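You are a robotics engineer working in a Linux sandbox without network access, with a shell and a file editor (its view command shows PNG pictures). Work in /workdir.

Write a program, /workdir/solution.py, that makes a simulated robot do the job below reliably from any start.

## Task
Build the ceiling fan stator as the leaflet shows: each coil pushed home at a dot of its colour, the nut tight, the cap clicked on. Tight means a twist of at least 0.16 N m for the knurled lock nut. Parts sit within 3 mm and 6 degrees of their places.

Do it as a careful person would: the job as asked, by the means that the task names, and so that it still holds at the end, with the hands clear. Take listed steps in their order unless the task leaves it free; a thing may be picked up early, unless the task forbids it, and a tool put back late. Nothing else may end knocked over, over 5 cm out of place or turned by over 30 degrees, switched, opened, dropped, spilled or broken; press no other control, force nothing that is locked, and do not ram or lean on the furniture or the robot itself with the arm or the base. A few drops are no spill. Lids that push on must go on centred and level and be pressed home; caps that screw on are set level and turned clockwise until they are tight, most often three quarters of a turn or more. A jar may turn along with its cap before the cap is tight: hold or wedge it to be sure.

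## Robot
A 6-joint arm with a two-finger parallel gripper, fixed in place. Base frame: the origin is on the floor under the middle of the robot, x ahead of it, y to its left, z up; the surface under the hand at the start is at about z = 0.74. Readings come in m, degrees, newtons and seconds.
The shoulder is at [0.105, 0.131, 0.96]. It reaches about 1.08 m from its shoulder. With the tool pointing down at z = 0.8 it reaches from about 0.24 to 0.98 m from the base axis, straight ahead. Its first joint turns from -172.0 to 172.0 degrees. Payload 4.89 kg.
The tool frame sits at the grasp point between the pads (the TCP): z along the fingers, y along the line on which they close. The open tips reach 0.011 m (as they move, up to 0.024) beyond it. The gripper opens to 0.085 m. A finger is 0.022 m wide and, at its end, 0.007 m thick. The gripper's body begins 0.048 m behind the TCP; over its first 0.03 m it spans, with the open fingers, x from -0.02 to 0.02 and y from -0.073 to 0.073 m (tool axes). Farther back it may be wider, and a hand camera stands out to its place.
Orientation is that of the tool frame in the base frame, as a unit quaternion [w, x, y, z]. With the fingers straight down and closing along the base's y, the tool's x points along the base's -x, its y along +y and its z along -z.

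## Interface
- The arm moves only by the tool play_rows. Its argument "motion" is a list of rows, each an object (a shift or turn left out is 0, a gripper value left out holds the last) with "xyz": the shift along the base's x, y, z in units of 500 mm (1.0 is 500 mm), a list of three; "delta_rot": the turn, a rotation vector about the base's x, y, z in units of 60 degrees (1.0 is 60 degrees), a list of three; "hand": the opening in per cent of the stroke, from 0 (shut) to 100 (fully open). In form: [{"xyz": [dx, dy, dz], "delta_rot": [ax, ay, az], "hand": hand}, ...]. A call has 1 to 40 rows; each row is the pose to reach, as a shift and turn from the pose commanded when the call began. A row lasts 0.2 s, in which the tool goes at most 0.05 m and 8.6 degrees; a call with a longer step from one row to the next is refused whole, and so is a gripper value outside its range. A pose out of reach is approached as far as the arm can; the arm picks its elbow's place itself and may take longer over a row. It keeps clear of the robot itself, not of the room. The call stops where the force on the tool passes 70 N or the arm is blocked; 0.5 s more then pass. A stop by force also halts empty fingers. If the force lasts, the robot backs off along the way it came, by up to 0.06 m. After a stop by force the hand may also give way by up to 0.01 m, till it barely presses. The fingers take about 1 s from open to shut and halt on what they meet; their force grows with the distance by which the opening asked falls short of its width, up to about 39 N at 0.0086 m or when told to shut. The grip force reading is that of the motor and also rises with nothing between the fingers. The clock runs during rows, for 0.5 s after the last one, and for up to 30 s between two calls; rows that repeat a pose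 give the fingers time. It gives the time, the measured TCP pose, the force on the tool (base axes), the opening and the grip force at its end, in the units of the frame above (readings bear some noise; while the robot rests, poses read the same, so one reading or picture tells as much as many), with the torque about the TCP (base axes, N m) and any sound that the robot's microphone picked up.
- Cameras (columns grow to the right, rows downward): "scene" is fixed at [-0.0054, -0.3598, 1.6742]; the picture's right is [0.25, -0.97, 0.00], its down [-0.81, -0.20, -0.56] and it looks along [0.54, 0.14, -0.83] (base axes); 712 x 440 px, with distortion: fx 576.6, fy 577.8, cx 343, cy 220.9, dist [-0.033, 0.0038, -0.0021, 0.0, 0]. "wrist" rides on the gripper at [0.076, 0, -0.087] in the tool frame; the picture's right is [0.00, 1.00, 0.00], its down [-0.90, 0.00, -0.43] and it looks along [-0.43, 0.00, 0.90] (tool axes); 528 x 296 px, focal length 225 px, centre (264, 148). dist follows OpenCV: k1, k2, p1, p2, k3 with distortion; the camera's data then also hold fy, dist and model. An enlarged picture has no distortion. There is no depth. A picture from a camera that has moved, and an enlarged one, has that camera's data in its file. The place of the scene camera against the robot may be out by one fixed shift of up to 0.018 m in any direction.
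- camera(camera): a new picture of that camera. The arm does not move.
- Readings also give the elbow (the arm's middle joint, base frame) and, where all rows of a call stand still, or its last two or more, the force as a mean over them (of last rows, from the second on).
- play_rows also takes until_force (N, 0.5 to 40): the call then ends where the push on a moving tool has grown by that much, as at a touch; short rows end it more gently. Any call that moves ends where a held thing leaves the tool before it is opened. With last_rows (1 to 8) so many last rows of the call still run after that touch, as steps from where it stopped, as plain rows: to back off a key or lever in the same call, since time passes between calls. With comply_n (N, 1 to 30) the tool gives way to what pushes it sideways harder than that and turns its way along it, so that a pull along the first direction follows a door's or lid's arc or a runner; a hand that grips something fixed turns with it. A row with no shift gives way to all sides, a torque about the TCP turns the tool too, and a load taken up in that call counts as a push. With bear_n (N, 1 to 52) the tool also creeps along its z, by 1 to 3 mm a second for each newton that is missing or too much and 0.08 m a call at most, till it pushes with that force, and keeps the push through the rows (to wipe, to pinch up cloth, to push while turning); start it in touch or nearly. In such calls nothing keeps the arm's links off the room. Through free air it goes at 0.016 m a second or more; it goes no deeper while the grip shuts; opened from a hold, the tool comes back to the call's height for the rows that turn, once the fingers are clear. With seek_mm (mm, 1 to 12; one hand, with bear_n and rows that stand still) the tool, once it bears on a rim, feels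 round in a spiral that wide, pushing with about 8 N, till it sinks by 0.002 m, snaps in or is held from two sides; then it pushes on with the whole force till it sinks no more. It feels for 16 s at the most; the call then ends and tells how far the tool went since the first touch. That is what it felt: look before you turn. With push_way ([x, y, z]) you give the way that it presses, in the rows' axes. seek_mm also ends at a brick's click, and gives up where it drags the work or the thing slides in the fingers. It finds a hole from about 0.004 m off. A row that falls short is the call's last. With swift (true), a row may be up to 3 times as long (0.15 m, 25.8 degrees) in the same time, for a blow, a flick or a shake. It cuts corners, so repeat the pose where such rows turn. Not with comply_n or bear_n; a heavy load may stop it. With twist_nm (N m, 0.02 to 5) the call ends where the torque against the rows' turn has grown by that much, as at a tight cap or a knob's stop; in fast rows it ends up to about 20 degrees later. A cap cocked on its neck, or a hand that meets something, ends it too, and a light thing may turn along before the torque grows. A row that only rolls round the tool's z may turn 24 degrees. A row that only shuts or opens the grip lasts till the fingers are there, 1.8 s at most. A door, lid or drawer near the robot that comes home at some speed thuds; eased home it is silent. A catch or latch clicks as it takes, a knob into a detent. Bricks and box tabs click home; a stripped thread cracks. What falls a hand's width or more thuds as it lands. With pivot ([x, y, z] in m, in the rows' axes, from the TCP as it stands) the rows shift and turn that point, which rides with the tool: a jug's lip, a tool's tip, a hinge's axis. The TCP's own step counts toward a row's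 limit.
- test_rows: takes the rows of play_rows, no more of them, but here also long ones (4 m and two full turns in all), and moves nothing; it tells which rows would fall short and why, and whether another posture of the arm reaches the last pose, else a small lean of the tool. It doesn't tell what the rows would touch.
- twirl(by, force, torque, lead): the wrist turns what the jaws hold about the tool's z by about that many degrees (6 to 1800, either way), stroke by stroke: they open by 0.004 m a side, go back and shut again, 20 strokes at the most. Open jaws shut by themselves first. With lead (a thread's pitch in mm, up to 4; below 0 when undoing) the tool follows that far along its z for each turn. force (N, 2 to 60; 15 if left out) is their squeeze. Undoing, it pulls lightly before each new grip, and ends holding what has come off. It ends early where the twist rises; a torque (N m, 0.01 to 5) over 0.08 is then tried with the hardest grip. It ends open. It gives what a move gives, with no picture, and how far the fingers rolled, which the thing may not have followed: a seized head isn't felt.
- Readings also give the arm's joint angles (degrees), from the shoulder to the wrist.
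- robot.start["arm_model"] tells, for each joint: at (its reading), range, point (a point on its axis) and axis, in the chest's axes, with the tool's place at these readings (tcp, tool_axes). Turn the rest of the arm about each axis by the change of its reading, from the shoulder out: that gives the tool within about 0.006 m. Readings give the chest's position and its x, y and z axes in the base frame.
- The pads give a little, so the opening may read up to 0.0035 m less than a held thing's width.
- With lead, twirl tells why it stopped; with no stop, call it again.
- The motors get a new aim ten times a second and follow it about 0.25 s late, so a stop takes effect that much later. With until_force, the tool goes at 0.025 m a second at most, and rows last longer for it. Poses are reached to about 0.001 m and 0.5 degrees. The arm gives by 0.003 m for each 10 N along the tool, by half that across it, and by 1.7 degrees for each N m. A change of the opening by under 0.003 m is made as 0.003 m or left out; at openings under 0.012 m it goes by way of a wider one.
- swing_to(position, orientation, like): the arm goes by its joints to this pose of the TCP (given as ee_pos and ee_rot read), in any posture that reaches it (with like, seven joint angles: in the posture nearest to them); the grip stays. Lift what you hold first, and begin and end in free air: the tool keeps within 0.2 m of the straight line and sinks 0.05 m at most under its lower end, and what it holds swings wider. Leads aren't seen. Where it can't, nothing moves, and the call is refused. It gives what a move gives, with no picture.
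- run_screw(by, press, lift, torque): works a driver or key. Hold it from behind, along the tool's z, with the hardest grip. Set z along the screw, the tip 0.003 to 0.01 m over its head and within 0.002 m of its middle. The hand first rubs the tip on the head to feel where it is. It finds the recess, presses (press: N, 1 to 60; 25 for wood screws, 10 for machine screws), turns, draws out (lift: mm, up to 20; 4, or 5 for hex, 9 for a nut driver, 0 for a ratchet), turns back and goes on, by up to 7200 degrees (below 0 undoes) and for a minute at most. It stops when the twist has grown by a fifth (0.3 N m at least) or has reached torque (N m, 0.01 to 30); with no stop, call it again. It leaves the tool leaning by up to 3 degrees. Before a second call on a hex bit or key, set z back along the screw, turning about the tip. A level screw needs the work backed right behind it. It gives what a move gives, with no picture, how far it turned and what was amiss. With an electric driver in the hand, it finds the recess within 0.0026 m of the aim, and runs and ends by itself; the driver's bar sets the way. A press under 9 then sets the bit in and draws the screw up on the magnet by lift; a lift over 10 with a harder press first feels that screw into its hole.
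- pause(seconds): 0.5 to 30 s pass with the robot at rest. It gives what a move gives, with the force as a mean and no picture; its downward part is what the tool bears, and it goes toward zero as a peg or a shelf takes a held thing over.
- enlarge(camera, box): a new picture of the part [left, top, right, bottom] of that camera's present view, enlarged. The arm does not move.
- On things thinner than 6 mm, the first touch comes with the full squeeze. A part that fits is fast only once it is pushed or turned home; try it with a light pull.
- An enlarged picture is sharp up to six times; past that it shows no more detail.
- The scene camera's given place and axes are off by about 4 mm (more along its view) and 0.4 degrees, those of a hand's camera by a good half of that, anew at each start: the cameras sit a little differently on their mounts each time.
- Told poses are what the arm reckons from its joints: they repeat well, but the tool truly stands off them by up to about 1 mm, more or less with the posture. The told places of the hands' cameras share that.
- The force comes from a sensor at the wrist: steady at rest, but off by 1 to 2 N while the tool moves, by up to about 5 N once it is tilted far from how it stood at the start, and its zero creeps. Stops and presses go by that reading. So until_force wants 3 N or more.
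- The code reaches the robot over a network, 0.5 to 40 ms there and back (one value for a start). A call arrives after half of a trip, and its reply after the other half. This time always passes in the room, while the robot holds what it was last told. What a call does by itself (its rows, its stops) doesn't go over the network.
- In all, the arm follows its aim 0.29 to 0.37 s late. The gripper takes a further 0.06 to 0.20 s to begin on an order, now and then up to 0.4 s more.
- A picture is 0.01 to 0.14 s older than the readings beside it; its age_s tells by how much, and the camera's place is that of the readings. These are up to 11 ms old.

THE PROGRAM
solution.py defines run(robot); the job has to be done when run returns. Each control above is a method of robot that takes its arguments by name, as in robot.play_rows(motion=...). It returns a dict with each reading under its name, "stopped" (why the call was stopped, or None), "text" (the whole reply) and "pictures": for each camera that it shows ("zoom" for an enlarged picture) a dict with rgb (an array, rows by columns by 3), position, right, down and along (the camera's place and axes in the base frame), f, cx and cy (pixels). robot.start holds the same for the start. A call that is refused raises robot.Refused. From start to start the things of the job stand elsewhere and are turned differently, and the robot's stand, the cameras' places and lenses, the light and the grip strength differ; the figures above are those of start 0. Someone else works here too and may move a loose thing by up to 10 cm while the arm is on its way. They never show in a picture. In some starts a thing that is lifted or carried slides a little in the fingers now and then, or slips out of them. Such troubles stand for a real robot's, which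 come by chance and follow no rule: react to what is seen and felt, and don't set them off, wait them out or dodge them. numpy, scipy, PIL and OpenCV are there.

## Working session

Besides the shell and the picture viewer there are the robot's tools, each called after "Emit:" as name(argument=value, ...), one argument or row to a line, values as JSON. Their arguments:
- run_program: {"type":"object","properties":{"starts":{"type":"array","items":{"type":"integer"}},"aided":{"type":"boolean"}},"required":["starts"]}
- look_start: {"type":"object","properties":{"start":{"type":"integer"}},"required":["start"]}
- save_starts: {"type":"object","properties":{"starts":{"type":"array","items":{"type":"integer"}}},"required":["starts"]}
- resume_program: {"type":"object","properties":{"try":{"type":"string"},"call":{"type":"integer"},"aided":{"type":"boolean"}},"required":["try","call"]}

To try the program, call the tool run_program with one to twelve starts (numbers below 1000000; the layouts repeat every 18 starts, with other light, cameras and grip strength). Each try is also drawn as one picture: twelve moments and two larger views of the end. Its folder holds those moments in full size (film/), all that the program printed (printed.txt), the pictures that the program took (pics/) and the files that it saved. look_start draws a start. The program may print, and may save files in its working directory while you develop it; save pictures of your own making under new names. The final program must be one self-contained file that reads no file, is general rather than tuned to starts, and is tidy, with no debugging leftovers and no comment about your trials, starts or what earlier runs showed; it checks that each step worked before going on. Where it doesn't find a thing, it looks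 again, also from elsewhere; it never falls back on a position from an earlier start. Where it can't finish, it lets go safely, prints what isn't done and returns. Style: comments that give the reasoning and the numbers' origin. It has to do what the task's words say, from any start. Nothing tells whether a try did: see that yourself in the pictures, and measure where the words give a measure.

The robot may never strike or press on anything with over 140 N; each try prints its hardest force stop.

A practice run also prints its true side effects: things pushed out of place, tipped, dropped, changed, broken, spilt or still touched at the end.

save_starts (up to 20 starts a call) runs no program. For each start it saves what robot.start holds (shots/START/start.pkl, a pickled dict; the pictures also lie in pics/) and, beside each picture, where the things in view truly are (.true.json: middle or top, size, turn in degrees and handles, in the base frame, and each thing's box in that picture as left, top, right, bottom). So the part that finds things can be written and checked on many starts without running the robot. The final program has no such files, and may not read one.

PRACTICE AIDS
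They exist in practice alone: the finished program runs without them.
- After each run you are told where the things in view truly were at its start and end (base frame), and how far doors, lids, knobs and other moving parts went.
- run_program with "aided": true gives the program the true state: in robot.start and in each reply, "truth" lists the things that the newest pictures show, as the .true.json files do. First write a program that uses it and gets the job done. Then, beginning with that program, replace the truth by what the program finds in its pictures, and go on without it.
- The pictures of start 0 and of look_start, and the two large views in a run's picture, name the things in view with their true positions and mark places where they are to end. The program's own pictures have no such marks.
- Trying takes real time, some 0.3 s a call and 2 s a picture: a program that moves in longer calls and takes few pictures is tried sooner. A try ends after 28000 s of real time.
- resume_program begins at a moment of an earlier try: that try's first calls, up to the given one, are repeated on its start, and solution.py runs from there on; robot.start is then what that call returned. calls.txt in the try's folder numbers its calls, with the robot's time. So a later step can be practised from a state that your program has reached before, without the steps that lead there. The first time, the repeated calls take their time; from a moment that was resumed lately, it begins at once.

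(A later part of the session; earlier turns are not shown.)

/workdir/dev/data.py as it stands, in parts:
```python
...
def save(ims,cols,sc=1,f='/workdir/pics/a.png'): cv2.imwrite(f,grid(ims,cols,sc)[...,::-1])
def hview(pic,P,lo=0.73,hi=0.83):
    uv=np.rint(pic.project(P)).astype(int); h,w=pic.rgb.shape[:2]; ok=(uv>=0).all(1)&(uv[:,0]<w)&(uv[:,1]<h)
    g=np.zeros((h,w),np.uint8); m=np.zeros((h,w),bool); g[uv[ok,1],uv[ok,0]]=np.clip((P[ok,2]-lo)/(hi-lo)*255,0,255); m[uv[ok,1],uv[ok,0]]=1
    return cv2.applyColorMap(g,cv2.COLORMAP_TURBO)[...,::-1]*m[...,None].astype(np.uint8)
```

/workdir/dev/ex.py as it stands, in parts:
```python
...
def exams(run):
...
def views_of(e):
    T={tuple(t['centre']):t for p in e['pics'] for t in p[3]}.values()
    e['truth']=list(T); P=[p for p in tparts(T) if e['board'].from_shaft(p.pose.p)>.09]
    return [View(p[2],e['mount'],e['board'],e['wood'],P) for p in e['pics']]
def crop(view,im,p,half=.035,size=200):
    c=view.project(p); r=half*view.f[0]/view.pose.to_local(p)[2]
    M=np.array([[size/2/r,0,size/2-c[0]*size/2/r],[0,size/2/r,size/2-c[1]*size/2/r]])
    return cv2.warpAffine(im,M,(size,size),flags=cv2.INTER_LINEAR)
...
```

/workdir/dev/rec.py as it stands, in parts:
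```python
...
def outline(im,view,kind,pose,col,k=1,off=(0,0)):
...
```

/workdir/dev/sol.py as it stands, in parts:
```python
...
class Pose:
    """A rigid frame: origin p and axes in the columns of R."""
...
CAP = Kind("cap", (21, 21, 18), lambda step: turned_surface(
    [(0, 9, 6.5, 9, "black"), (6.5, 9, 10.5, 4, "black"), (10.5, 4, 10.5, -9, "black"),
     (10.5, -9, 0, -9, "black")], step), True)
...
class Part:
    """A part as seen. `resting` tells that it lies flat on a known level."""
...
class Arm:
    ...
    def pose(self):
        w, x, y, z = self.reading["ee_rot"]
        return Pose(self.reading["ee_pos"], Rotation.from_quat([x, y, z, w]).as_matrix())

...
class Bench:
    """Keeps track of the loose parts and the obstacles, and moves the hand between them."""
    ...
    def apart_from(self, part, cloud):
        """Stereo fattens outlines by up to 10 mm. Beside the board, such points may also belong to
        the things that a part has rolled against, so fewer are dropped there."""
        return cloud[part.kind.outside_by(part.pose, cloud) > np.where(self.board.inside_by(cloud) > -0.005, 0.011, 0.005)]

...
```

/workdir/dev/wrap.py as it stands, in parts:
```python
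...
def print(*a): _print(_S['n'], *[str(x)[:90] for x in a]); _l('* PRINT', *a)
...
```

```bash
cd /workdir && cat > /tmp/a.py <<'E'
import sys; sys.path.insert(0,'/workdir/dev')
from ex import *
ims=[]
E=[e for e in exams('018_start23') if e['kind'] is CAP]; print(len(E))
for e in E:
    V=views_of(e); pose=Pose(*e['res'][:2])
    print(e['n'],pose.R[:,2].round(2),end='; ')
    ims+=[np.vstack([crop(v,outline(v.rgb.copy(),v,CAP,pose,(0,255,0)) if 0 else (255*(v.rgb/255.)**.55).astype(np.uint8),pose.p,.018,110) for v in (V[0],V[2])])]
save(ims,10,1.4)
E
python3 /tmp/a.py; grep '^\* ' runs/018_start23/log.txt | tail -12 | cut -c1-150;  tail -32 runs/018_start23/log.txt | cut -c1-150 | head -24
```

```text
19
768 [-0. -0.  1.]; 791 [ 0. -0.  1.]; 811 [ 0.45 -0.89 -0.  ]; 829 [0.94 0.34 0.  ]; 849 [-0.18 -0.98 -0.  ]; 870 [ 0.52 -0.85 -0.  ]; 890 [-0.23 -0.97 -0.  ]; 909 [-0. -0.  1.]; 954 [ 0. -0.  1.]; 1000 [ 0.32 -0.95 -0.  ]; 1019 [ 0.09  1.   -0.  ]; 1037 [ 0. -0.  1.]; 1082 [ 0. -0.  1.]; 1128 [ 0. -0.  1.]; 1174 [ 0. -0.  1.]; 1219 [ 0. -0.  1.]; 1237 [ 0.32 -0.95 -0.  ]; 1256 [-0.77  0.64  0.  ]; 1276 [-0.  0.  1.]; * set_down [0.567, -0.506, 0.786] 0.0s
* let go cap [-133.2, -88.3, -60.7]
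* examine cap [0.567, -0.506, 0.764] tilt 90 yaw 48 q 1.00 rest 1 -> cap [0.564, -0.506, 0.762] tilt 90 yaw 50 q 0.86 rest 1 [] 0.5s
* pick cap final False tilt 33 w 21.0 open 33.0 gap 4.0 skew 0 lean -0 then -57 roll -17
* set_down [0.533, -0.484, 0.771] 0.2s
* let go cap [-151.0, -70.3, -60.7]
* examine cap [0.549, -0.488, 0.764] tilt 0 yaw -102 q 1.00 rest 1 -> cap [0.549, -0.488, 0.761] tilt 0 yaw 0 q 0.84 rest 1 [] 0.5s
* pick cap final True tilt 0 w 21.0 open 33.0 gap 7.8 skew 0 lean -0 then -0 roll 4
* let go cap [-0.1, 0.6, 58.2]
* press cap 0.0
* PRINT The stator is built.
* END [('red', 58.8, -6.4, 0), ('red', 59.3, -6.4, 0), ('yel', 60.3, -6.4, 0), ('yel', 57.6, -6.4, 0), ('blu', 59.0, -6.4, 0), ('blu', 59.7, -6.4, 0),
#1271 2612.4 play_ 6  [0.5662, -0.5124, 0.9301] [-1.0, -0.5, -0.2] -0.02 0.0851 0.0 
#1272 enlarge
#1273 2614.0 play_ 4  [0.5667, -0.4622, 0.93] [-0.8, -0.8, 0.5] -0.01 0.0851 0.2 
#1274 enlarge
#1275 2615.8 play_ 5  [0.5672, -0.3475, 0.93] [-0.7, -1.6, -0.4] 0.0 0.0851 0.2 
#1276 enlarge
* examine cap [0.549, -0.488, 0.764] tilt 0 yaw -102 q 1.00 rest 1 -> cap [0.549, -0.488, 0.761] tilt 0 yaw 0 q 0.84 rest 1 [] 0.5s
* pick cap final True tilt 0 w 21.0 open 33.0 gap 7.8 skew 0 lean -0 then -0 roll 4
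#1277 2619.1 play_ 10  [0.5492, -0.4872, 0.925] [-1.0, 0.2, 0.8] 0.0 0.0333 0.0 
#1278 2621.0 play_ 6  [0.5497, -0.4873, 0.8153] [-1.2, -0.6, -0.1] 0.0 0.0333 0.0 
#1279 2623.1 play_ 7 {'until_force': 5} [0.5498, -0.4872, 0.7799] [-1.1, -0.8, 1.0] 0.01 0.0333 0.0 
#1280 2624.7 play_ 1  [0.5498, -0.4872, 0.7799] [-1.2, -1.0, 1.3] 0.0 0.0207 39.5 
#1281 2626.2 play_ 4  [0.5495, -0.4873, 0.8151] [-0.9, -0.4, 0.4] -0.02 0.0207 40.0 
#1282 2627.5 play_ 3  [0.5495, -0.4872, 0.8272] [-1.3, -0.5, -0.5] -0.02 0.0207 39.5 
#1283 2629.2 play_ 5  [0.5917, -0.4675, 0.8668] [-1.5, -1.1, -0.4] -0.04 0.0207 39.5 
#1284 2631.3 play_ 7  [0.7, -0.4165, 0.9271] [-1.3, -0.3, 0.7] -0.01 0.0207 39.9 
#1285 2634.2 play_ 10 {'until_force': 8} [0.6999, -0.4166, 0.9019] [-1.1, 0.0, 1.4] -0.01 0.0207 40.0 ['stopped in row 10: the force on the tool chang
* let go cap [-0.1, 0.6, 58.2]
#1286 2635.5 play_ 1  [0.6999, -0.4165, 0.9018] [-1.3, -0.2, 0.9] -0.01 0.0272 0.1 
#1287 2637.0 play_ 4  [0.7005, -0.4177, 0.9384] [-0.7, -0.4, -0.2] 0.0 0.0272 0.0 
#1288 2638.3 play_ 3  [0.6995, -0.4173, 0.9386] [-1.0, -0.1, -0.2] -0.01 0.0272 0.0 
#1289 2639.8 play_ 1  [0.6995, -0.4173, 0.9386] [-1.0, -0.1, -0.2] 0.0 0.0 29.1 
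#1290 2642.0 play_ 7 {'until_force': 4} [0.6996, -0.4171, 0.9155] [-0.6, -0.5, 1.4] -0.01 0.0 29.7 ['stopped in row 7: the force on the tool changed b
#1291 2645.8 play_ 15 {'bear_n': 30} [0.6999, -0.4176, 0.9141] [-5.5, 4.0, 31.0] -0.01 0.0 29.9 ['heard: snap']
```

View /workdir/pics/a.png

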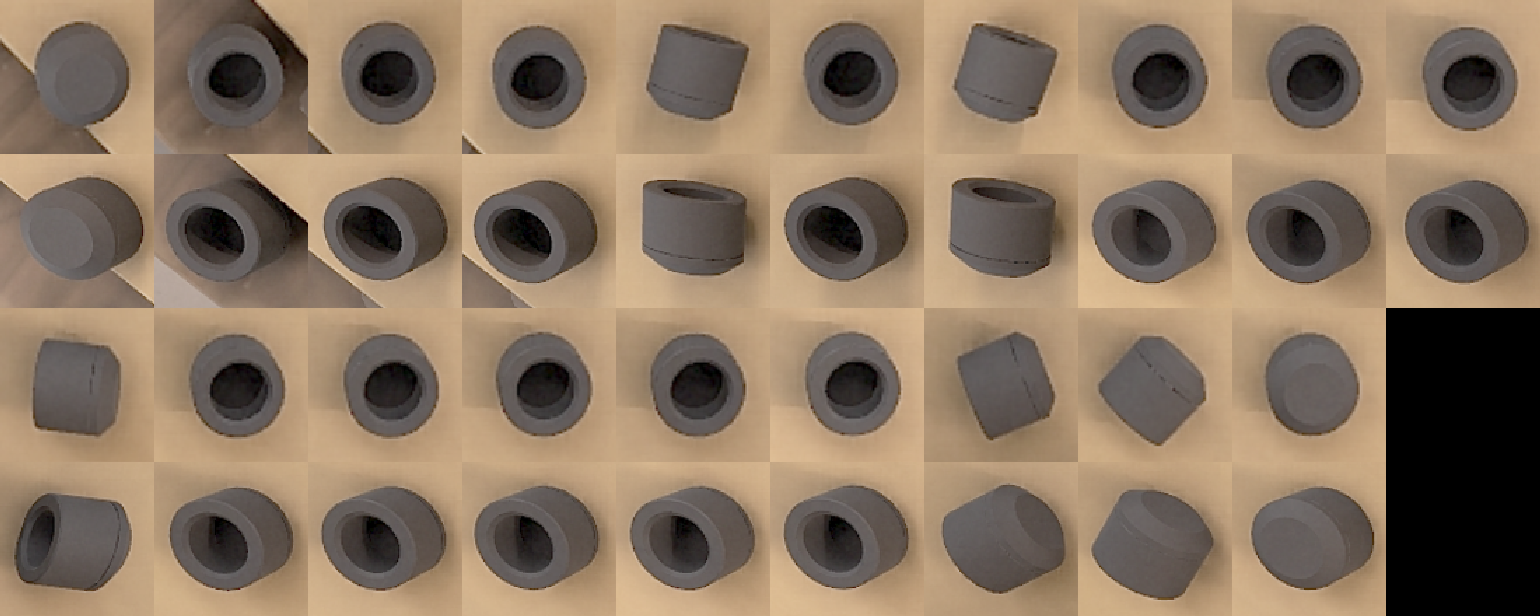

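```bash
cd /workdir && python3 - <<'E'
import re,glob
for f in sorted(glob.glob('runs/018_*/log.txt')):
    L=[l for l in open(f) if l.startswith('* ')]; out=[]; n=0
    for a,b in zip(L,L[1:]):
        if b.startswith('* pick'):
            n+=1
            m=re.search(r'-> (.*?) (\[.*?\]) tilt (\d+) yaw \S+ q \S+ rest (\d)',a)
            if m and 'final False' in b and m[3]=='0' and m[4]=='1': out.append(m[1][:3]+m[2]+' '+' '.join(re.search(r'tilt (\S+) w (\S+) open \S+ gap (\S+) skew (\S+)',b).groups()))
    print(f[5:-8],n,out)
E
cat > /tmp/a.py <<'E'
import sys; sys.path.insert(0,'/workdir/dev')
from ex import *
e=[e for e in exams('018_start23') if e['kind'] is CAP][0]
V=views_of(e); pose=Pose(*e['res'][:2]); b=Bench(None,None,e['board'],45); part=Part(CAP,pose,1,True)
c=b.apart_from(part,e['cloud'].astype(float))
save([V[0].rgb,hview(V[0],c,.74,.80)],2)
E
python3 /tmp/a.py
```

```text
018_start23 47 ['red[0.843, -0.375, 0.766] -0 22.0 9.3 0', 'red[0.925, -0.346, 0.766] 10 22.0 9.0 0', 'blu[0.775, -0.125, 0.766] -0 22.0 8.9 0', 'blu[0.883, -0.174, 0.766] -0 22.0 8.9 0', 'blu[0.902, -0.24, 0.766] -0 22.0 9.9 0', 'cap[0.406, -0.55, 0.761] 20 21.0 4.3 0', 'cap[0.394, -0.572, 0.749] -30 21.0 2.3 0']
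018_start24 27 ['red[0.959, -0.206, 0.766] 10 22.0 10.1 0', 'red[0.975, -0.17, 0.766] 10 22.0 9.4 0', 'red[0.785, 0.013, 0.754] 10 22.0 7.9 0', 'yel[0.988, -0.098, 0.766] 10 22.0 6.0 0', 'blu[1.014, -0.131, 0.766] 20 22.0 8.4 0', 'blu[1.003, -0.106, 0.766] 10 22.0 8.7 0', 'blu[0.84, 0.063, 0.754] -38 22.0 1.6 0']
018_start25 25 ['yel[0.789, -0.244, 0.766] -0 22.0 6.9 0', 'yel[0.781, -0.195, 0.766] -0 22.0 11.1 0', 'blu[0.706, -0.13, 0.766] -10 22.0 6.8 0', 'blu[0.95, -0.257, 0.766] 10 22.0 6.7 0', 'blu[0.854, -0.069, 0.766] -0 22.0 8.9 0']
018_start28 24 ['red[0.709, 0.06, 0.754] 10 22.0 2.7 0']
018_start29 26 ['red[0.92, -0.293, 0.766] 10 22.0 5.1 0', 'red[0.976, -0.241, 0.766] 10 22.0 10.1 0', 'yel[0.821, -0.222, 0.766] -0 22.0 11.9 0', 'blu[0.752, -0.105, 0.754] -0 22.0 4.9 0', 'blu[0.84, -0.013, 0.754] -30 22.0 3.7 0']
018_start30 22 ['red[0.777, -0.042, 0.765] 0 22.0 11.3 0', 'yel[0.82, -0.085, 0.765] -0 22.0 11.9 0']
018_start32 24 ['red[0.659, -0.027, 0.766] 0 22.0 8.9 0', 'yel[0.81, -0.099, 0.766] 10 22.0 5.4 0', 'blu[0.844, -0.129, 0.766] -0 22.0 8.9 0']
018_start33 5 ['red[0.943, -0.234, 0.766] 10 22.0 10.1 0']
018_start35 21 ['yel[0.656, -0.245, 0.766] -0 22.0 6.0 0', 'yel[0.655, -0.481, 0.766] -0 22.0 7.5 0', 'blu[0.889, -0.192, 0.766] -0 22.0 5.8 0', 'blu[0.947, -0.188, 0.754] 10 22.0 3.4 0']
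018_start37 20 ['blu[0.667, 0.093, 0.754] -45 22.0 3.4 0']
018_start38 23 ['red[0.831, -0.174, 0.766] 0 22.0 5.6 0', 'yel[0.812, -0.129, 0.766] 0 22.0 11.9 0', 'blu[0.962, -0.1, 0.766] 10 22.0 8.0 0']
018_start52 25 ['red[0.708, 0.029, 0.766] -0 22.0 5.0 0', 'blu[0.738, 0.097, 0.754] 33 22.0 1.5 0', 'blu[0.738, 0.098, 0.754] -20 22.0 1.7 0', 'bea[0.354, -0.402, 0.745] 20 35.0 1.5 0']
```

View /workdir/pics/a.png

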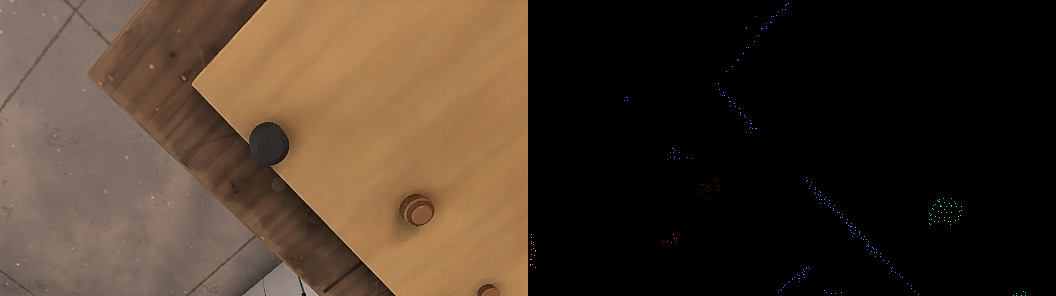

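```bash
cd /workdir && wc -l src/*.py && cat build.sh && cat src/00_head.py src/10_geometry.py src/20_picture.py
```

```text
   10 src/00_head.py
   73 src/10_geometry.py
   74 src/20_picture.py
   87 src/30_stator.py
   59 src/32_bench.py
  340 src/34_parts.py
  185 src/40_arm.py
  107 src/50_eyes.py
  226 src/60_plan.py
  170 src/70_bench.py
  354 src/80_build.py
   11 src/90_run.py
 1696 total
#!/bin/bash
# ./build.sh -> final file;  ./build.sh dev -> with logging wrapper
cd /workdir; cat src/*.py > dev/sol.py; cp dev/sol.py solution.py
[ "$1" = dev ] && cat dev/wrap.py >> solution.py
python3 -m pyflakes dev/sol.py 2>/dev/null; python3 -c "import sys; sys.path.insert(0,'/workdir'); import solution"
from itertools import product
from operator import itemgetter

import cv2
import numpy as np
from scipy import ndimage
from scipy.optimize import least_squares
from scipy.spatial import cKDTree
from scipy.spatial.transform import Rotation

# ---------------------------------------------------------------- geometry
UP = np.array([0.0, 0.0, 1.0])
first = itemgetter(0)


def unit(v):
    v = np.asarray(v, float)
    return v / np.linalg.norm(v, axis=-1, keepdims=True)


def turn(axis, degrees):
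    """Rotation matrix about an axis."""
    return Rotation.from_rotvec(unit(axis) * np.radians(degrees)).as_matrix()


def level(heading):
    """Horizontal unit vector with this compass heading (degrees from the base's x)."""
    return np.array([np.cos(np.radians(heading)), np.sin(np.radians(heading)), 0.0])


def heading_of(v):
    return float(np.degrees(np.arctan2(v[1], v[0])))


def angle_between(a, b):
    return float(np.degrees(np.arccos(np.clip(unit(a) @ unit(b), -1, 1))))


def turn_between(Ra, Rb):
    """Rotation vector (degrees, base axes) that takes orientation Ra to Rb."""
    return Rotation.from_matrix(Rb @ Ra.T).as_rotvec(degrees=True)


def tool_down(heading, tilt=0.0):
    """Fingers down, camera side toward `heading`; a positive tilt swings the fingers away
    from the camera side, so the camera dips and looks more level."""
    x = level(heading)
    return np.column_stack([x, np.cross(-UP, x), -UP]) @ turn([0, 1, 0], -tilt)


def frame_on(z, hint=(1.0, 0.3, 0.1)):
    """A rotation matrix whose third column is z and whose first is nearest to `hint`."""
    z = unit(z)
    x = unit(np.asarray(hint, float) - z * (z @ hint))
    return np.column_stack([x, np.cross(z, x), z])


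class Pose:
    """A rigid frame: origin p and axes in the columns of R."""

    def __init__(self, p, R):
        self.p, self.R = np.array(p, float), np.array(R, float)

    def __mul__(self, other):
        return Pose(self.p + self.R @ other.p, self.R @ other.R)

    def inverse(self):
        return Pose(-self.R.T @ self.p, self.R.T)

    def to_world(self, points):
        return np.asarray(points) @ self.R.T + self.p

    def to_local(self, points):
        return (np.asarray(points) - self.p) @ self.R

    def shifted(self, by):
        return Pose(self.p + by, self.R)

    def nudged(self, x):
        """Shifted by x[:3] and turned by the rotation vector x[3:], both in its own axes."""
        return self * Pose(x[:3], Rotation.from_rotvec(x[3:6]).as_matrix())


# ---------------------------------------------------------------- pictures
class Picture:
    """A picture with its camera model. `mount` corrects the told pose of the camera."""

    def __init__(self, data, mount=np.zeros(6)):
        self.rgb = np.ascontiguousarray(data["rgb"])
        axes = np.column_stack([data["right"], data["down"], data["along"]])
        self.told = Pose(data["position"], Rotation.from_matrix(axes).as_matrix())
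        self.pose = self.told.nudged(mount)
        self.f = np.array([data["f"], data.get("fy", data["f"])], float)
        # The told centre counts from a pixel's corner, array indices from its middle.
        self.centre = np.array([data["cx"], data["cy"]], float) - 0.5
        self.dist = np.asarray(data.get("dist", np.zeros(5)), float)

    def project(self, points):
        local = self.pose.to_local(points)
        xy = local[..., :2] / np.maximum(local[..., 2:], 1e-3)
        if self.dist.any():
            r2 = np.minimum((xy ** 2).sum(-1, keepdims=True), 2.0)
            xy = xy * (1 + self.dist[0] * r2 + self.dist[1] * r2 ** 2)
        return xy * self.f + self.centre

    def ray(self, pixels):
        xy = (np.asarray(pixels, float) - self.centre) / self.f
        return np.concatenate([xy, np.ones_like(xy[..., :1])], -1) @ self.pose.R.T

    def on_level(self, pixels, z):
        ray = self.ray(pixels)
        return self.pose.p + ray * (z - self.pose.p[2]) / ray[..., 2:]

    def shows(self, points, margin=0):
        uv = self.project(points)
        size = np.array(self.rgb.shape[1::-1])
        return ((uv >= margin) & (uv <= size - 1 - margin)).all(-1)

    def sample(self, image, points):
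        """Values of `image` (same size as the picture) where a 2-D array of points projects."""
        uv = self.project(points).astype(np.float32)
        return cv2.remap(image, uv, None, cv2.INTER_LINEAR, borderMode=cv2.BORDER_CONSTANT)


def stereo_cloud(left, right, near, far):
    """Points and their colours from two pictures taken side by side, for depths near..far."""
    base = right.pose.p - left.pose.p
    x = unit(base)
    z = unit(left.pose.R[:, 2] - x * (x @ left.pose.R[:, 2]))
    R = np.column_stack([x, np.cross(z, x), z])
    f, fb = left.f[0], left.f[0] * np.linalg.norm(base)
    count = int(np.ceil((fb / near - fb / far) / 16)) * 16
    rows, cols = left.rgb.shape[:2]
    # Both pictures are redrawn with the common axes R, so that a point keeps its row. The
    # margin lets the matcher work up to the picture's edge.
    u, v = np.meshgrid(np.arange(-count, cols + count) - left.centre[0], np.arange(rows) - left.centre[1])
    views, seen = [], []
    for picture, shift in ((left, 0.0), (right, fb / far)):
        points = picture.pose.p + np.dstack([(u - shift) / f, v / f, np.ones_like(u)]) @ R.T
        views.append(picture.sample(cv2.GaussianBlur(picture.rgb, (0, 0), 0.7), points))
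        seen.append(picture.shows(points, 2))
    matcher = cv2.StereoSGBM_create(0, count, 5, P1=400, P2=3200, preFilterCap=31, uniquenessRatio=8,
                                    mode=cv2.STEREO_SGBM_MODE_SGBM_3WAY)
    forth = matcher.compute(views[0], views[1]) / 16.0
    back = matcher.compute(views[1][:, ::-1].copy(), views[0][:, ::-1].copy())[:, ::-1] / 16.0
    # Keep matches that both directions agree on and that form a patch of some size.
    other = np.clip(np.rint(np.arange(u.shape[1]) - forth).astype(int), 0, u.shape[1] - 1)
    good = (forth > 0) & seen[0] & np.take_along_axis(seen[1], other, 1)
    good &= np.abs(np.take_along_axis(back, other, 1) - forth) <= 1.0
    patches = np.where(good, forth * 16, -16).astype(np.int16)
    cv2.filterSpeckles(patches, -16, 80, 12)
    good &= patches > 0
    depth = fb / (forth[good] + fb / far)
    local = np.column_stack([u[good] / f, v[good] / f, np.ones(good.sum())]) * depth[:, None]
    return left.pose.p + local @ R.T, views[0][good]
```

```bash
cd /workdir && cat src/80_build.py src/90_run.py
```

```text
# ---------------------------------------------------------------- the assembly
# Heights over the core. A part's seat is where its underside ends: the spacer stands on the cup's
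# 3 mm floor, and the cap's bore takes the shaft's last 13 mm.
SEATS = {CUP: 0.0, SPACER: 0.003, BEARING: 0.023, WASHER: 0.034, NUT: 0.036, CAP: 0.056}
THREAD_TOP = 0.055
# The height at which the finger tips meet a seated part, and an opening at which they pass the 15 mm
# shaft and still land on it.
PRESSED_AT = {CUP: (0.003, 0.021), SPACER: (0.023, 0.019), BEARING: (0.034, 0.024), WASHER: (0.036, 0.021),
              NUT: (0.0485, 0.024), CAP: (0.0742, 0.0)}
TIGHT = 0.24            # N m: the 0.16 asked for, and room for the sensor's drift
# Sideways and upward shifts for a coil that misses its tooth; the tooth's tip takes it in from 1.2 mm.
COIL_SEARCH = 0.0014 * np.array([(0, 0), (0, 1), (0, -1), (1, 0), (-1, 0), (1, 1), (-1, -1), (1, -1), (-1, 1),
                                 (0, 2), (0, -2)])


class Builder:
    """Takes the parts from the bench and mounts them."""

    def __init__(self, robot):
        self.robot = robot
        self.arm = Arm(robot)
        self.eyes = Eyes(robot, self.arm)
        self.bench = self.core = None
        self.grasp = None        # of the part in the hand
        self.first_sight = None  # that part's pose in the hand, as seen right after gripping
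        self.on_shaft = None     # the kind of part that has last been let go, or has fallen, onto the shaft
        self.failed_grasps = []
        self.coil_shift = np.zeros(2)

    def get_bearings(self):
        self.core, phase = measure_stator(self.arm, self.eyes, *spot_stator(self.robot, self.arm, self.eyes))
        self.bench = Bench(self.arm, self.eyes, measure_board(self.arm, self.eyes, self.core, phase), phase)
        self.bench.survey(KINDS)

    def renew_bearings(self):
        """The board lies loose on the table and may have been shifted."""
        bench = self.bench
        self.core, bench.phase = measure_stator(self.arm, self.eyes, self.core, bench.phase, self.core[2])
        bench.board = measure_board(self.arm, self.eyes, self.core, bench.phase)
        self.coil_shift = np.zeros(2)

    # ------------------------------------------------------------ taking and setting down
    def see_load(self):
        """How much lower than expected the held part shows between the fingers."""
        kind, tool = self.grasp.kind, self.arm.pose
        pose = tool * self.grasp.in_hand
        view = self.eyes.view(pose.p, 3.0, self.bench.board, [Part(kind, pose, 1.0, False)])
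        drops = np.arange(-0.005, 0.018, 0.0002)
        evidence = match(kind, [view], pose.p - drops[:, None] * UP, np.tile(pose.R, (len(drops), 1, 1)), 1.0)[0]
        return drops[evidence.sum(1).argmax()]

    def pick(self, part, grasp):
        arm = self.arm
        above = backed_off(grasp.pose, APPROACH)
        self.bench.travel(above, grip=grasp.opening)
        # A touch in the last 3 mm is the ground, as round a washer that lies flat.
        if arm.feel(grasp.pose, 5, step=0.005) and np.linalg.norm(arm.pose.p - grasp.pose.p) > 0.003:
            self.failed_grasps.append(grasp.pose)
            arm.go(above)
            raise Trouble("a finger met something on its way down")
        if not grasp.narrowest < arm.set_grip(0) < grasp.widest:
            self.failed_grasps.append(grasp.pose)
            arm.set_grip(max(grasp.opening, arm.opening + 0.004))
            arm.go(above)
            raise Trouble("the fingers did not close on the " + part.kind.name)
        self.bench.take_away(part)
        grasp.in_hand = grasp.in_hand.shifted((0, 0, arm.aim.to_local(grasp.pose.p)[2]))
        grasp.width = max(grasp.width, arm.opening)
        self.grasp, arm.load_width = grasp, grasp.narrowest - 0.001
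        if grasp.final and not grasp.kind.is_round:
            self.first_sight = self.see_load()
        arm.go(above, step=0.02)

    def allow_for_slide(self):
        """A coil may slide down in the fingers on its way. Comparing with the picture taken when they
        closed cancels the fit's bias; what is under 1.5 mm is noise, and the tooth takes it in."""
        now = self.see_load()
        if now - self.first_sight > 0.0015:
            self.grasp.in_hand = self.grasp.in_hand.shifted((0, 0, now - self.first_sight))
            self.first_sight = now

    def set_down(self):
        """Put the held part on a free spot of the board, or else back where it lay."""
        arm, bench, grasp = self.arm, self.bench, self.grasp
        pose = plan_set_down(grasp, bench.obstacles(), arm.aim.p)
        if pose is None:
            pose = grasp.pose
            self.failed_grasps.append(pose)
        bench.travel(pose.shifted(UP * 0.02), load=grasp)
        arm.feel(pose.shifted(-UP * 0.003), 3.5, step=0.002)
        placed = Part(grasp.kind, arm.pose * grasp.in_hand, 1.0, True)
        self.let_go(0.012)
        bench.parts.append(placed)
        arm.go(backed_off(arm.aim, APPROACH), step=0.02)

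    def let_go(self, by):
        self.arm.set_grip(self.grasp.width + by)
        self.grasp = None

    def fetch(self, kind):
        """Take a part of this kind upright from above, standing it up first if need be."""
        for _ in range(5):
            part = self.bench.locate(kind)
            if part is None:
                raise Stuck("no loose " + kind.name + " is to be seen")
            plan = plan_grasp(part, self.bench.obstacles(without=part), self.failed_grasps)
            if plan is None:
                self.bench.misses.append(part.pose.p)
                raise Trouble("the hand cannot get at the " + kind.name)
            self.pick(part, plan[1])
            if self.grasp.final:
                return
            self.set_down()
        raise Trouble("the " + kind.name + " will not stand")

    def free_hand(self):
        """Set down what is held and rise; if a part has dropped, look where it has gone."""
        arm = self.arm
        if self.grasp and arm.load_width:
            self.set_down()
        dropped, self.grasp, where = self.grasp, None, arm.pose.p
        arm.go(arm.aim.shifted(UP * max(0.0, TABLE_Z + CORE_HEIGHT + 0.12 - where[2])), step=0.02)
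        if dropped:
            bench, kind = self.bench, dropped.kind
            bench.scan(np.r_[where[:2], bench.board.top + 0.01], [kind])
            if bench.board.from_shaft(where) < 0.015 and not any(p.kind is kind and p.quality > SURE for p in bench.parts):
                self.on_shaft = kind

    # ------------------------------------------------------------ coils
    def at_tooth(self, number):
        """Tool orientation at a tooth: the camera outside, unless the last joint cannot get there."""
        tooth = self.bench.tooth(number, 0.08)
        R = tool_down(heading_of(tooth.R[:, 0]))
        return R if abs(self.arm.kinematics.roll_of(Pose(tooth.p, R))) < ROLL_LIMIT - 3 else turn(UP, 180) @ R

    def mount_coil(self, number):
        """Slide a coil two thirds onto its tooth; any farther, the fingers would jam between its
        neighbours. Then push it home."""
        arm, bench, R = self.arm, self.bench, self.at_tooth(number)
        self.fetch(COILS[DOT_COLOURS[number]])

        def holding_at(radius, shift):
            place = bench.tooth(number, radius).p + R[:, 1] * shift[0] + UP * shift[1]
            return Pose(place - R @ self.grasp.in_hand.p, R)

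        bench.travel(holding_at(0.105, self.coil_shift), load=self.grasp)
        for attempt, shift in enumerate(self.coil_shift + COIL_SEARCH):
            if attempt < 2:
                self.allow_for_slide()
            arm.go(holding_at(0.0885, shift), step=0.02)
            # The hole's chamfer takes up to 8 N to pull the arm into line.
            if not arm.feel(holding_at(0.081, shift), 9, step=0.001):
                arm.feel(holding_at(0.0715, shift), 9, step=0.002)
            if bench.board.from_shaft(arm.pose.to_world(self.grasp.in_hand.p)) < 0.0735:
                break
            arm.go(holding_at(0.0885, shift), step=0.01)
        else:
            arm.go(holding_at(0.105, shift), step=0.01)
            raise Misfit("the coil does not go onto its tooth")
        self.coil_shift = (self.coil_shift + shift) / 2
        self.let_go(0.004)
        # Leaving upward, the fingers cannot drag a neighbour off its seat.
        arm.go(arm.aim.shifted(UP * 0.026), step=0.013)
        if not self.push_home(number):
            raise Trouble("the coil did not stay on its tooth")

    def push_home(self, number):
        """Push on the coil's outer flange with the fingers astride the tooth, which is 12 mm wide.
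        The coil slides freely, and the whole board would from about 25 N on, so the push is gentle.
        Returns whether there was a coil."""
        arm, bench, R = self.arm, self.bench, self.at_tooth(number)

        def pushing_at(radius):
            # Half the coil and half a finger lie between the coil's middle and the TCP.
            return Pose(bench.tooth(number, radius + 0.022).p + R[:, 1] * self.coil_shift[0] + UP * 0.018, R)

        ready, over = pushing_at(0.078), pushing_at(0.078).shifted(UP * 0.026)
        if np.linalg.norm(arm.aim.p - over.p) > 0.08 or np.linalg.norm(turn_between(arm.aim.R, R)) > 45:
            bench.travel(over, grip=0.016)
        arm.follow(arm.line(arm.aim, over, 0.02) + arm.line(over, ready, 0.013), grip=0.016)
        for force in (4, 8, 12):
            met = arm.feel(pushing_at(COIL_HOME - 0.004), force, creep=0.006)
            short = bench.board.from_shaft(arm.pose.p) - 0.022 - COIL_HOME
            if short < 0.0015:
                break
            arm.go(arm.aim.shifted(ready.p - pushing_at(0.074).p), step=0.004)
        arm.follow(arm.line(arm.aim, ready, 0.01) + arm.line(ready, over, 0.013))
        if short >= 0.0015:
            raise Stuck(f"a coil stays {1000 * short:.1f} mm off its seat")
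        return met

    def reseat_coils(self):
        """Nothing but friction holds a coil, and mounting its neighbours may have shifted it."""
        for number in range(12):
            if not self.push_home(number):
                self.mount_coil(number)

    # ------------------------------------------------------------ parts on the shaft
    def on_axis(self, height):
        """The tool over the shaft with its TCP this far over the core, the last joint mid-range."""
        return self.arm.kinematics.with_roll(self.core + UP * height, -UP, 0.0)

    def thread_on(self, kind, force):
        """Bring a part over the shaft, lower it till it is on its seat or meets `force`, and let go.
        If it lands on the shaft's top or on the thread's shoulder, it feels its way in."""
        arm, bench = self.arm, self.bench
        if self.on_shaft is kind:
            return
        self.fetch(kind)
        foot = self.grasp.in_hand.p + (0, 0, kind.half[2])

        def holding_at(height):
            axis = self.on_axis(height)
            return axis.shifted(-axis.R @ foot)

        def height():
            return arm.pose.to_world(foot)[2] - self.core[2]

        over = holding_at(SHAFT_HEIGHT + 0.014)   # clear of the shaft even if the part slides down in the fingers
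        beside = over.shifted(unit((arm.aim.p - self.core) * (1, 1, 0)) * (STATOR_RADIUS + 0.045))
        bench.travel(beside.shifted(-UP * 0.06), load=self.grasp)
        arm.follow(arm.line(arm.aim, beside, 0.03) + arm.line(beside, over, 0.04))
        rim = (THREAD_TOP if kind is not CAP else SHAFT_HEIGHT - 0.004) - 0.003
        for _ in range(3):
            # The aim lies deeper by what the arm gives, a millimetre for 3 N.
            if not arm.feel(holding_at(SEATS[kind] - force / 3000), force) or height() < rim:
                break
            arm.go(holding_at(height() + 0.001), step=0.002)
            arm.bear(force, 1.0, seek_mm=3)
            if height() < rim:
                arm.feel(arm.aim.shifted(UP * (SEATS[kind] - height() - 0.002)), 5)
                break
            if kind is BEARING and height() < THREAD_TOP + 0.001:
                break   # its press fit begins here
        else:
            arm.go(over, step=0.01)
            arm.go(beside, step=0.03)
            raise Misfit("the " + kind.name + " does not go onto the shaft")
        self.on_shaft = kind
        self.let_go(0.006)

    def press(self, kind, forces):
        """Touch the part on the shaft with the finger tips, and press with one force after the other
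        till it is on its seat. Returns how far it stays over that."""
        arm, (top, opening) = self.arm, PRESSED_AT[kind]
        tips = tip_reach(opening)
        clear = self.on_axis(SHAFT_HEIGHT + 0.03 + tips)

        def left():
            return arm.pose.p[2] - tips - self.core[2] - top

        if self.bench.board.from_shaft(arm.aim.p) > 0.005:
            self.bench.travel(clear)
        arm.go(clear, step=0.02)
        arm.set_grip(opening)
        arm.feel(self.on_axis(top + tips - 0.003), 4, step=0.004)
        missing, over = left() < -min(0.002, kind.half[2]), left()
        for force in forces * (not missing):
            arm.bear(force, 3.0)
            over = 0.0 if arm.heard("snap") else left()
            if over < 0.0008:
                break
        arm.set_grip(opening + 0.008)   # tips that have wedged beside the part must not lift it
        arm.go(clear, step=0.02)
        if missing:
            self.on_shaft = None
            raise Trouble("the " + kind.name + " is not on the shaft")
        return over

    def mount_ring(self, kind):
        """Cup, spacer, bearing or washer. Only the bearing is a press fit, and it may take more than
        the 23 N at which a part slides in the fingers, so the tips finish the job. The spacer's
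        wall is too thin for them; the bearing pushes it home."""
        self.thread_on(kind, 18 if kind is BEARING else 8)
        over = self.press(kind, {BEARING: (30, 50, 50), SPACER: ()}.get(kind, (10, 25, 45)))
        if over > 0.0015 and kind is not SPACER:
            raise Stuck(f"the {kind.name} stays {1000 * over:.1f} mm off its seat")

    def holds_twist(self):
        """Grip the nut and turn it a little; tight, it answers with the full twist."""
        arm = self.arm
        arm.go(self.on_axis(SEATS[NUT] + 0.003 + tip_reach(2 * NUT.half[0])), grip=0.046, step=0.01)
        idle = arm.reading["wrist_torque"][2]
        arm.set_grip(0)
        for _ in range(12):
            arm.play([Pose(arm.aim.p, turn(-UP, 1.0) @ arm.aim.R)] * 2)
            twist = arm.reading["wrist_torque"][2] - idle
            if twist > TIGHT - 0.03:
                break
        arm.set_grip(0.046)
        return twist > TIGHT - 0.03

    def mount_nut(self):
        arm = self.arm
        self.thread_on(NUT, 6)
        over = self.press(NUT, ())
        arm.go(arm.aim, grip=0.046)
        arm.go(self.on_axis(SEATS[NUT] + over + 0.003 + tip_reach(2 * NUT.half[0])), step=0.01)
        # The nut has 7 mm of thread to run down, which takes some six turns.
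        for _ in range(5):
            reply = arm.take(self.robot.twirl(by=1200, force=15, torque=TIGHT, lead=1.5))
            arm.grip = arm.opening
            if reply["stopped"]:
                arm.go(self.on_axis(SHAFT_HEIGHT + 0.035), step=0.02)
                if self.holds_twist():
                    break
        else:
            raise Stuck("the nut does not get tight")
        over = self.press(NUT, ())
        if over > 0.002:
            raise Stuck(f"the nut is tight {1000 * over:.1f} mm off its seat")

    def mount_cap(self):
        """The cap comes to rest 1.4 mm over its seat and snaps on from there."""
        self.thread_on(CAP, 8)
        if self.press(CAP, (30, 50)) > 0.0008:
            raise Stuck("the cap did not click")

    # ------------------------------------------------------------ the whole job
    def steps(self):
        """The leaflet's steps as (name, method, arguments...)."""
        steps = [("finding the stator", self.get_bearings)]
        for colour in ("red", "yellow", "blue"):
            steps += [(f"{colour} coil on tooth {n + 1}", self.mount_coil, n) for n in range(12) if DOT_COLOURS[n] == colour]
        steps.append(("pushing all coils home", self.reseat_coils))
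        steps += [(kind.name, self.mount_ring, kind) for kind in (CUP, SPACER, BEARING, WASHER)]
        return steps + [("nut", self.mount_nut), ("cap", self.mount_cap)]

    def persist(self, step, *args):
        """Run a step, starting it afresh after each trouble."""
        trouble = None
        for _ in range(10):
            try:
                if trouble:
                    self.free_hand()
                if isinstance(trouble, Misfit):
                    self.renew_bearings()
                return step(*args)
            except (Trouble, self.robot.Refused) as error:
                trouble = error
                print("Trying again:", trouble)
        raise Stuck(trouble)

    def clear_off(self):
        """Leave the hand empty, open and well above the work."""
        for _ in range(3):
            try:
                self.free_hand()
                self.arm.go(self.arm.aim.shifted(UP * 0.08), grip=OPEN)
                return
            except (Trouble, self.robot.Refused) as error:
                print("While clearing off:", error)


def run(robot):
    builder = Builder(robot)
    steps = builder.steps()
    try:
        while steps:
            builder.persist(*steps[0][1:])
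            steps.pop(0)
        print("The stator is built.")
    except Stuck as reason:
        print(f"Gave up: {reason}. Not done: " + ", ".join(step[0] for step in steps))
    builder.clear_off()
```

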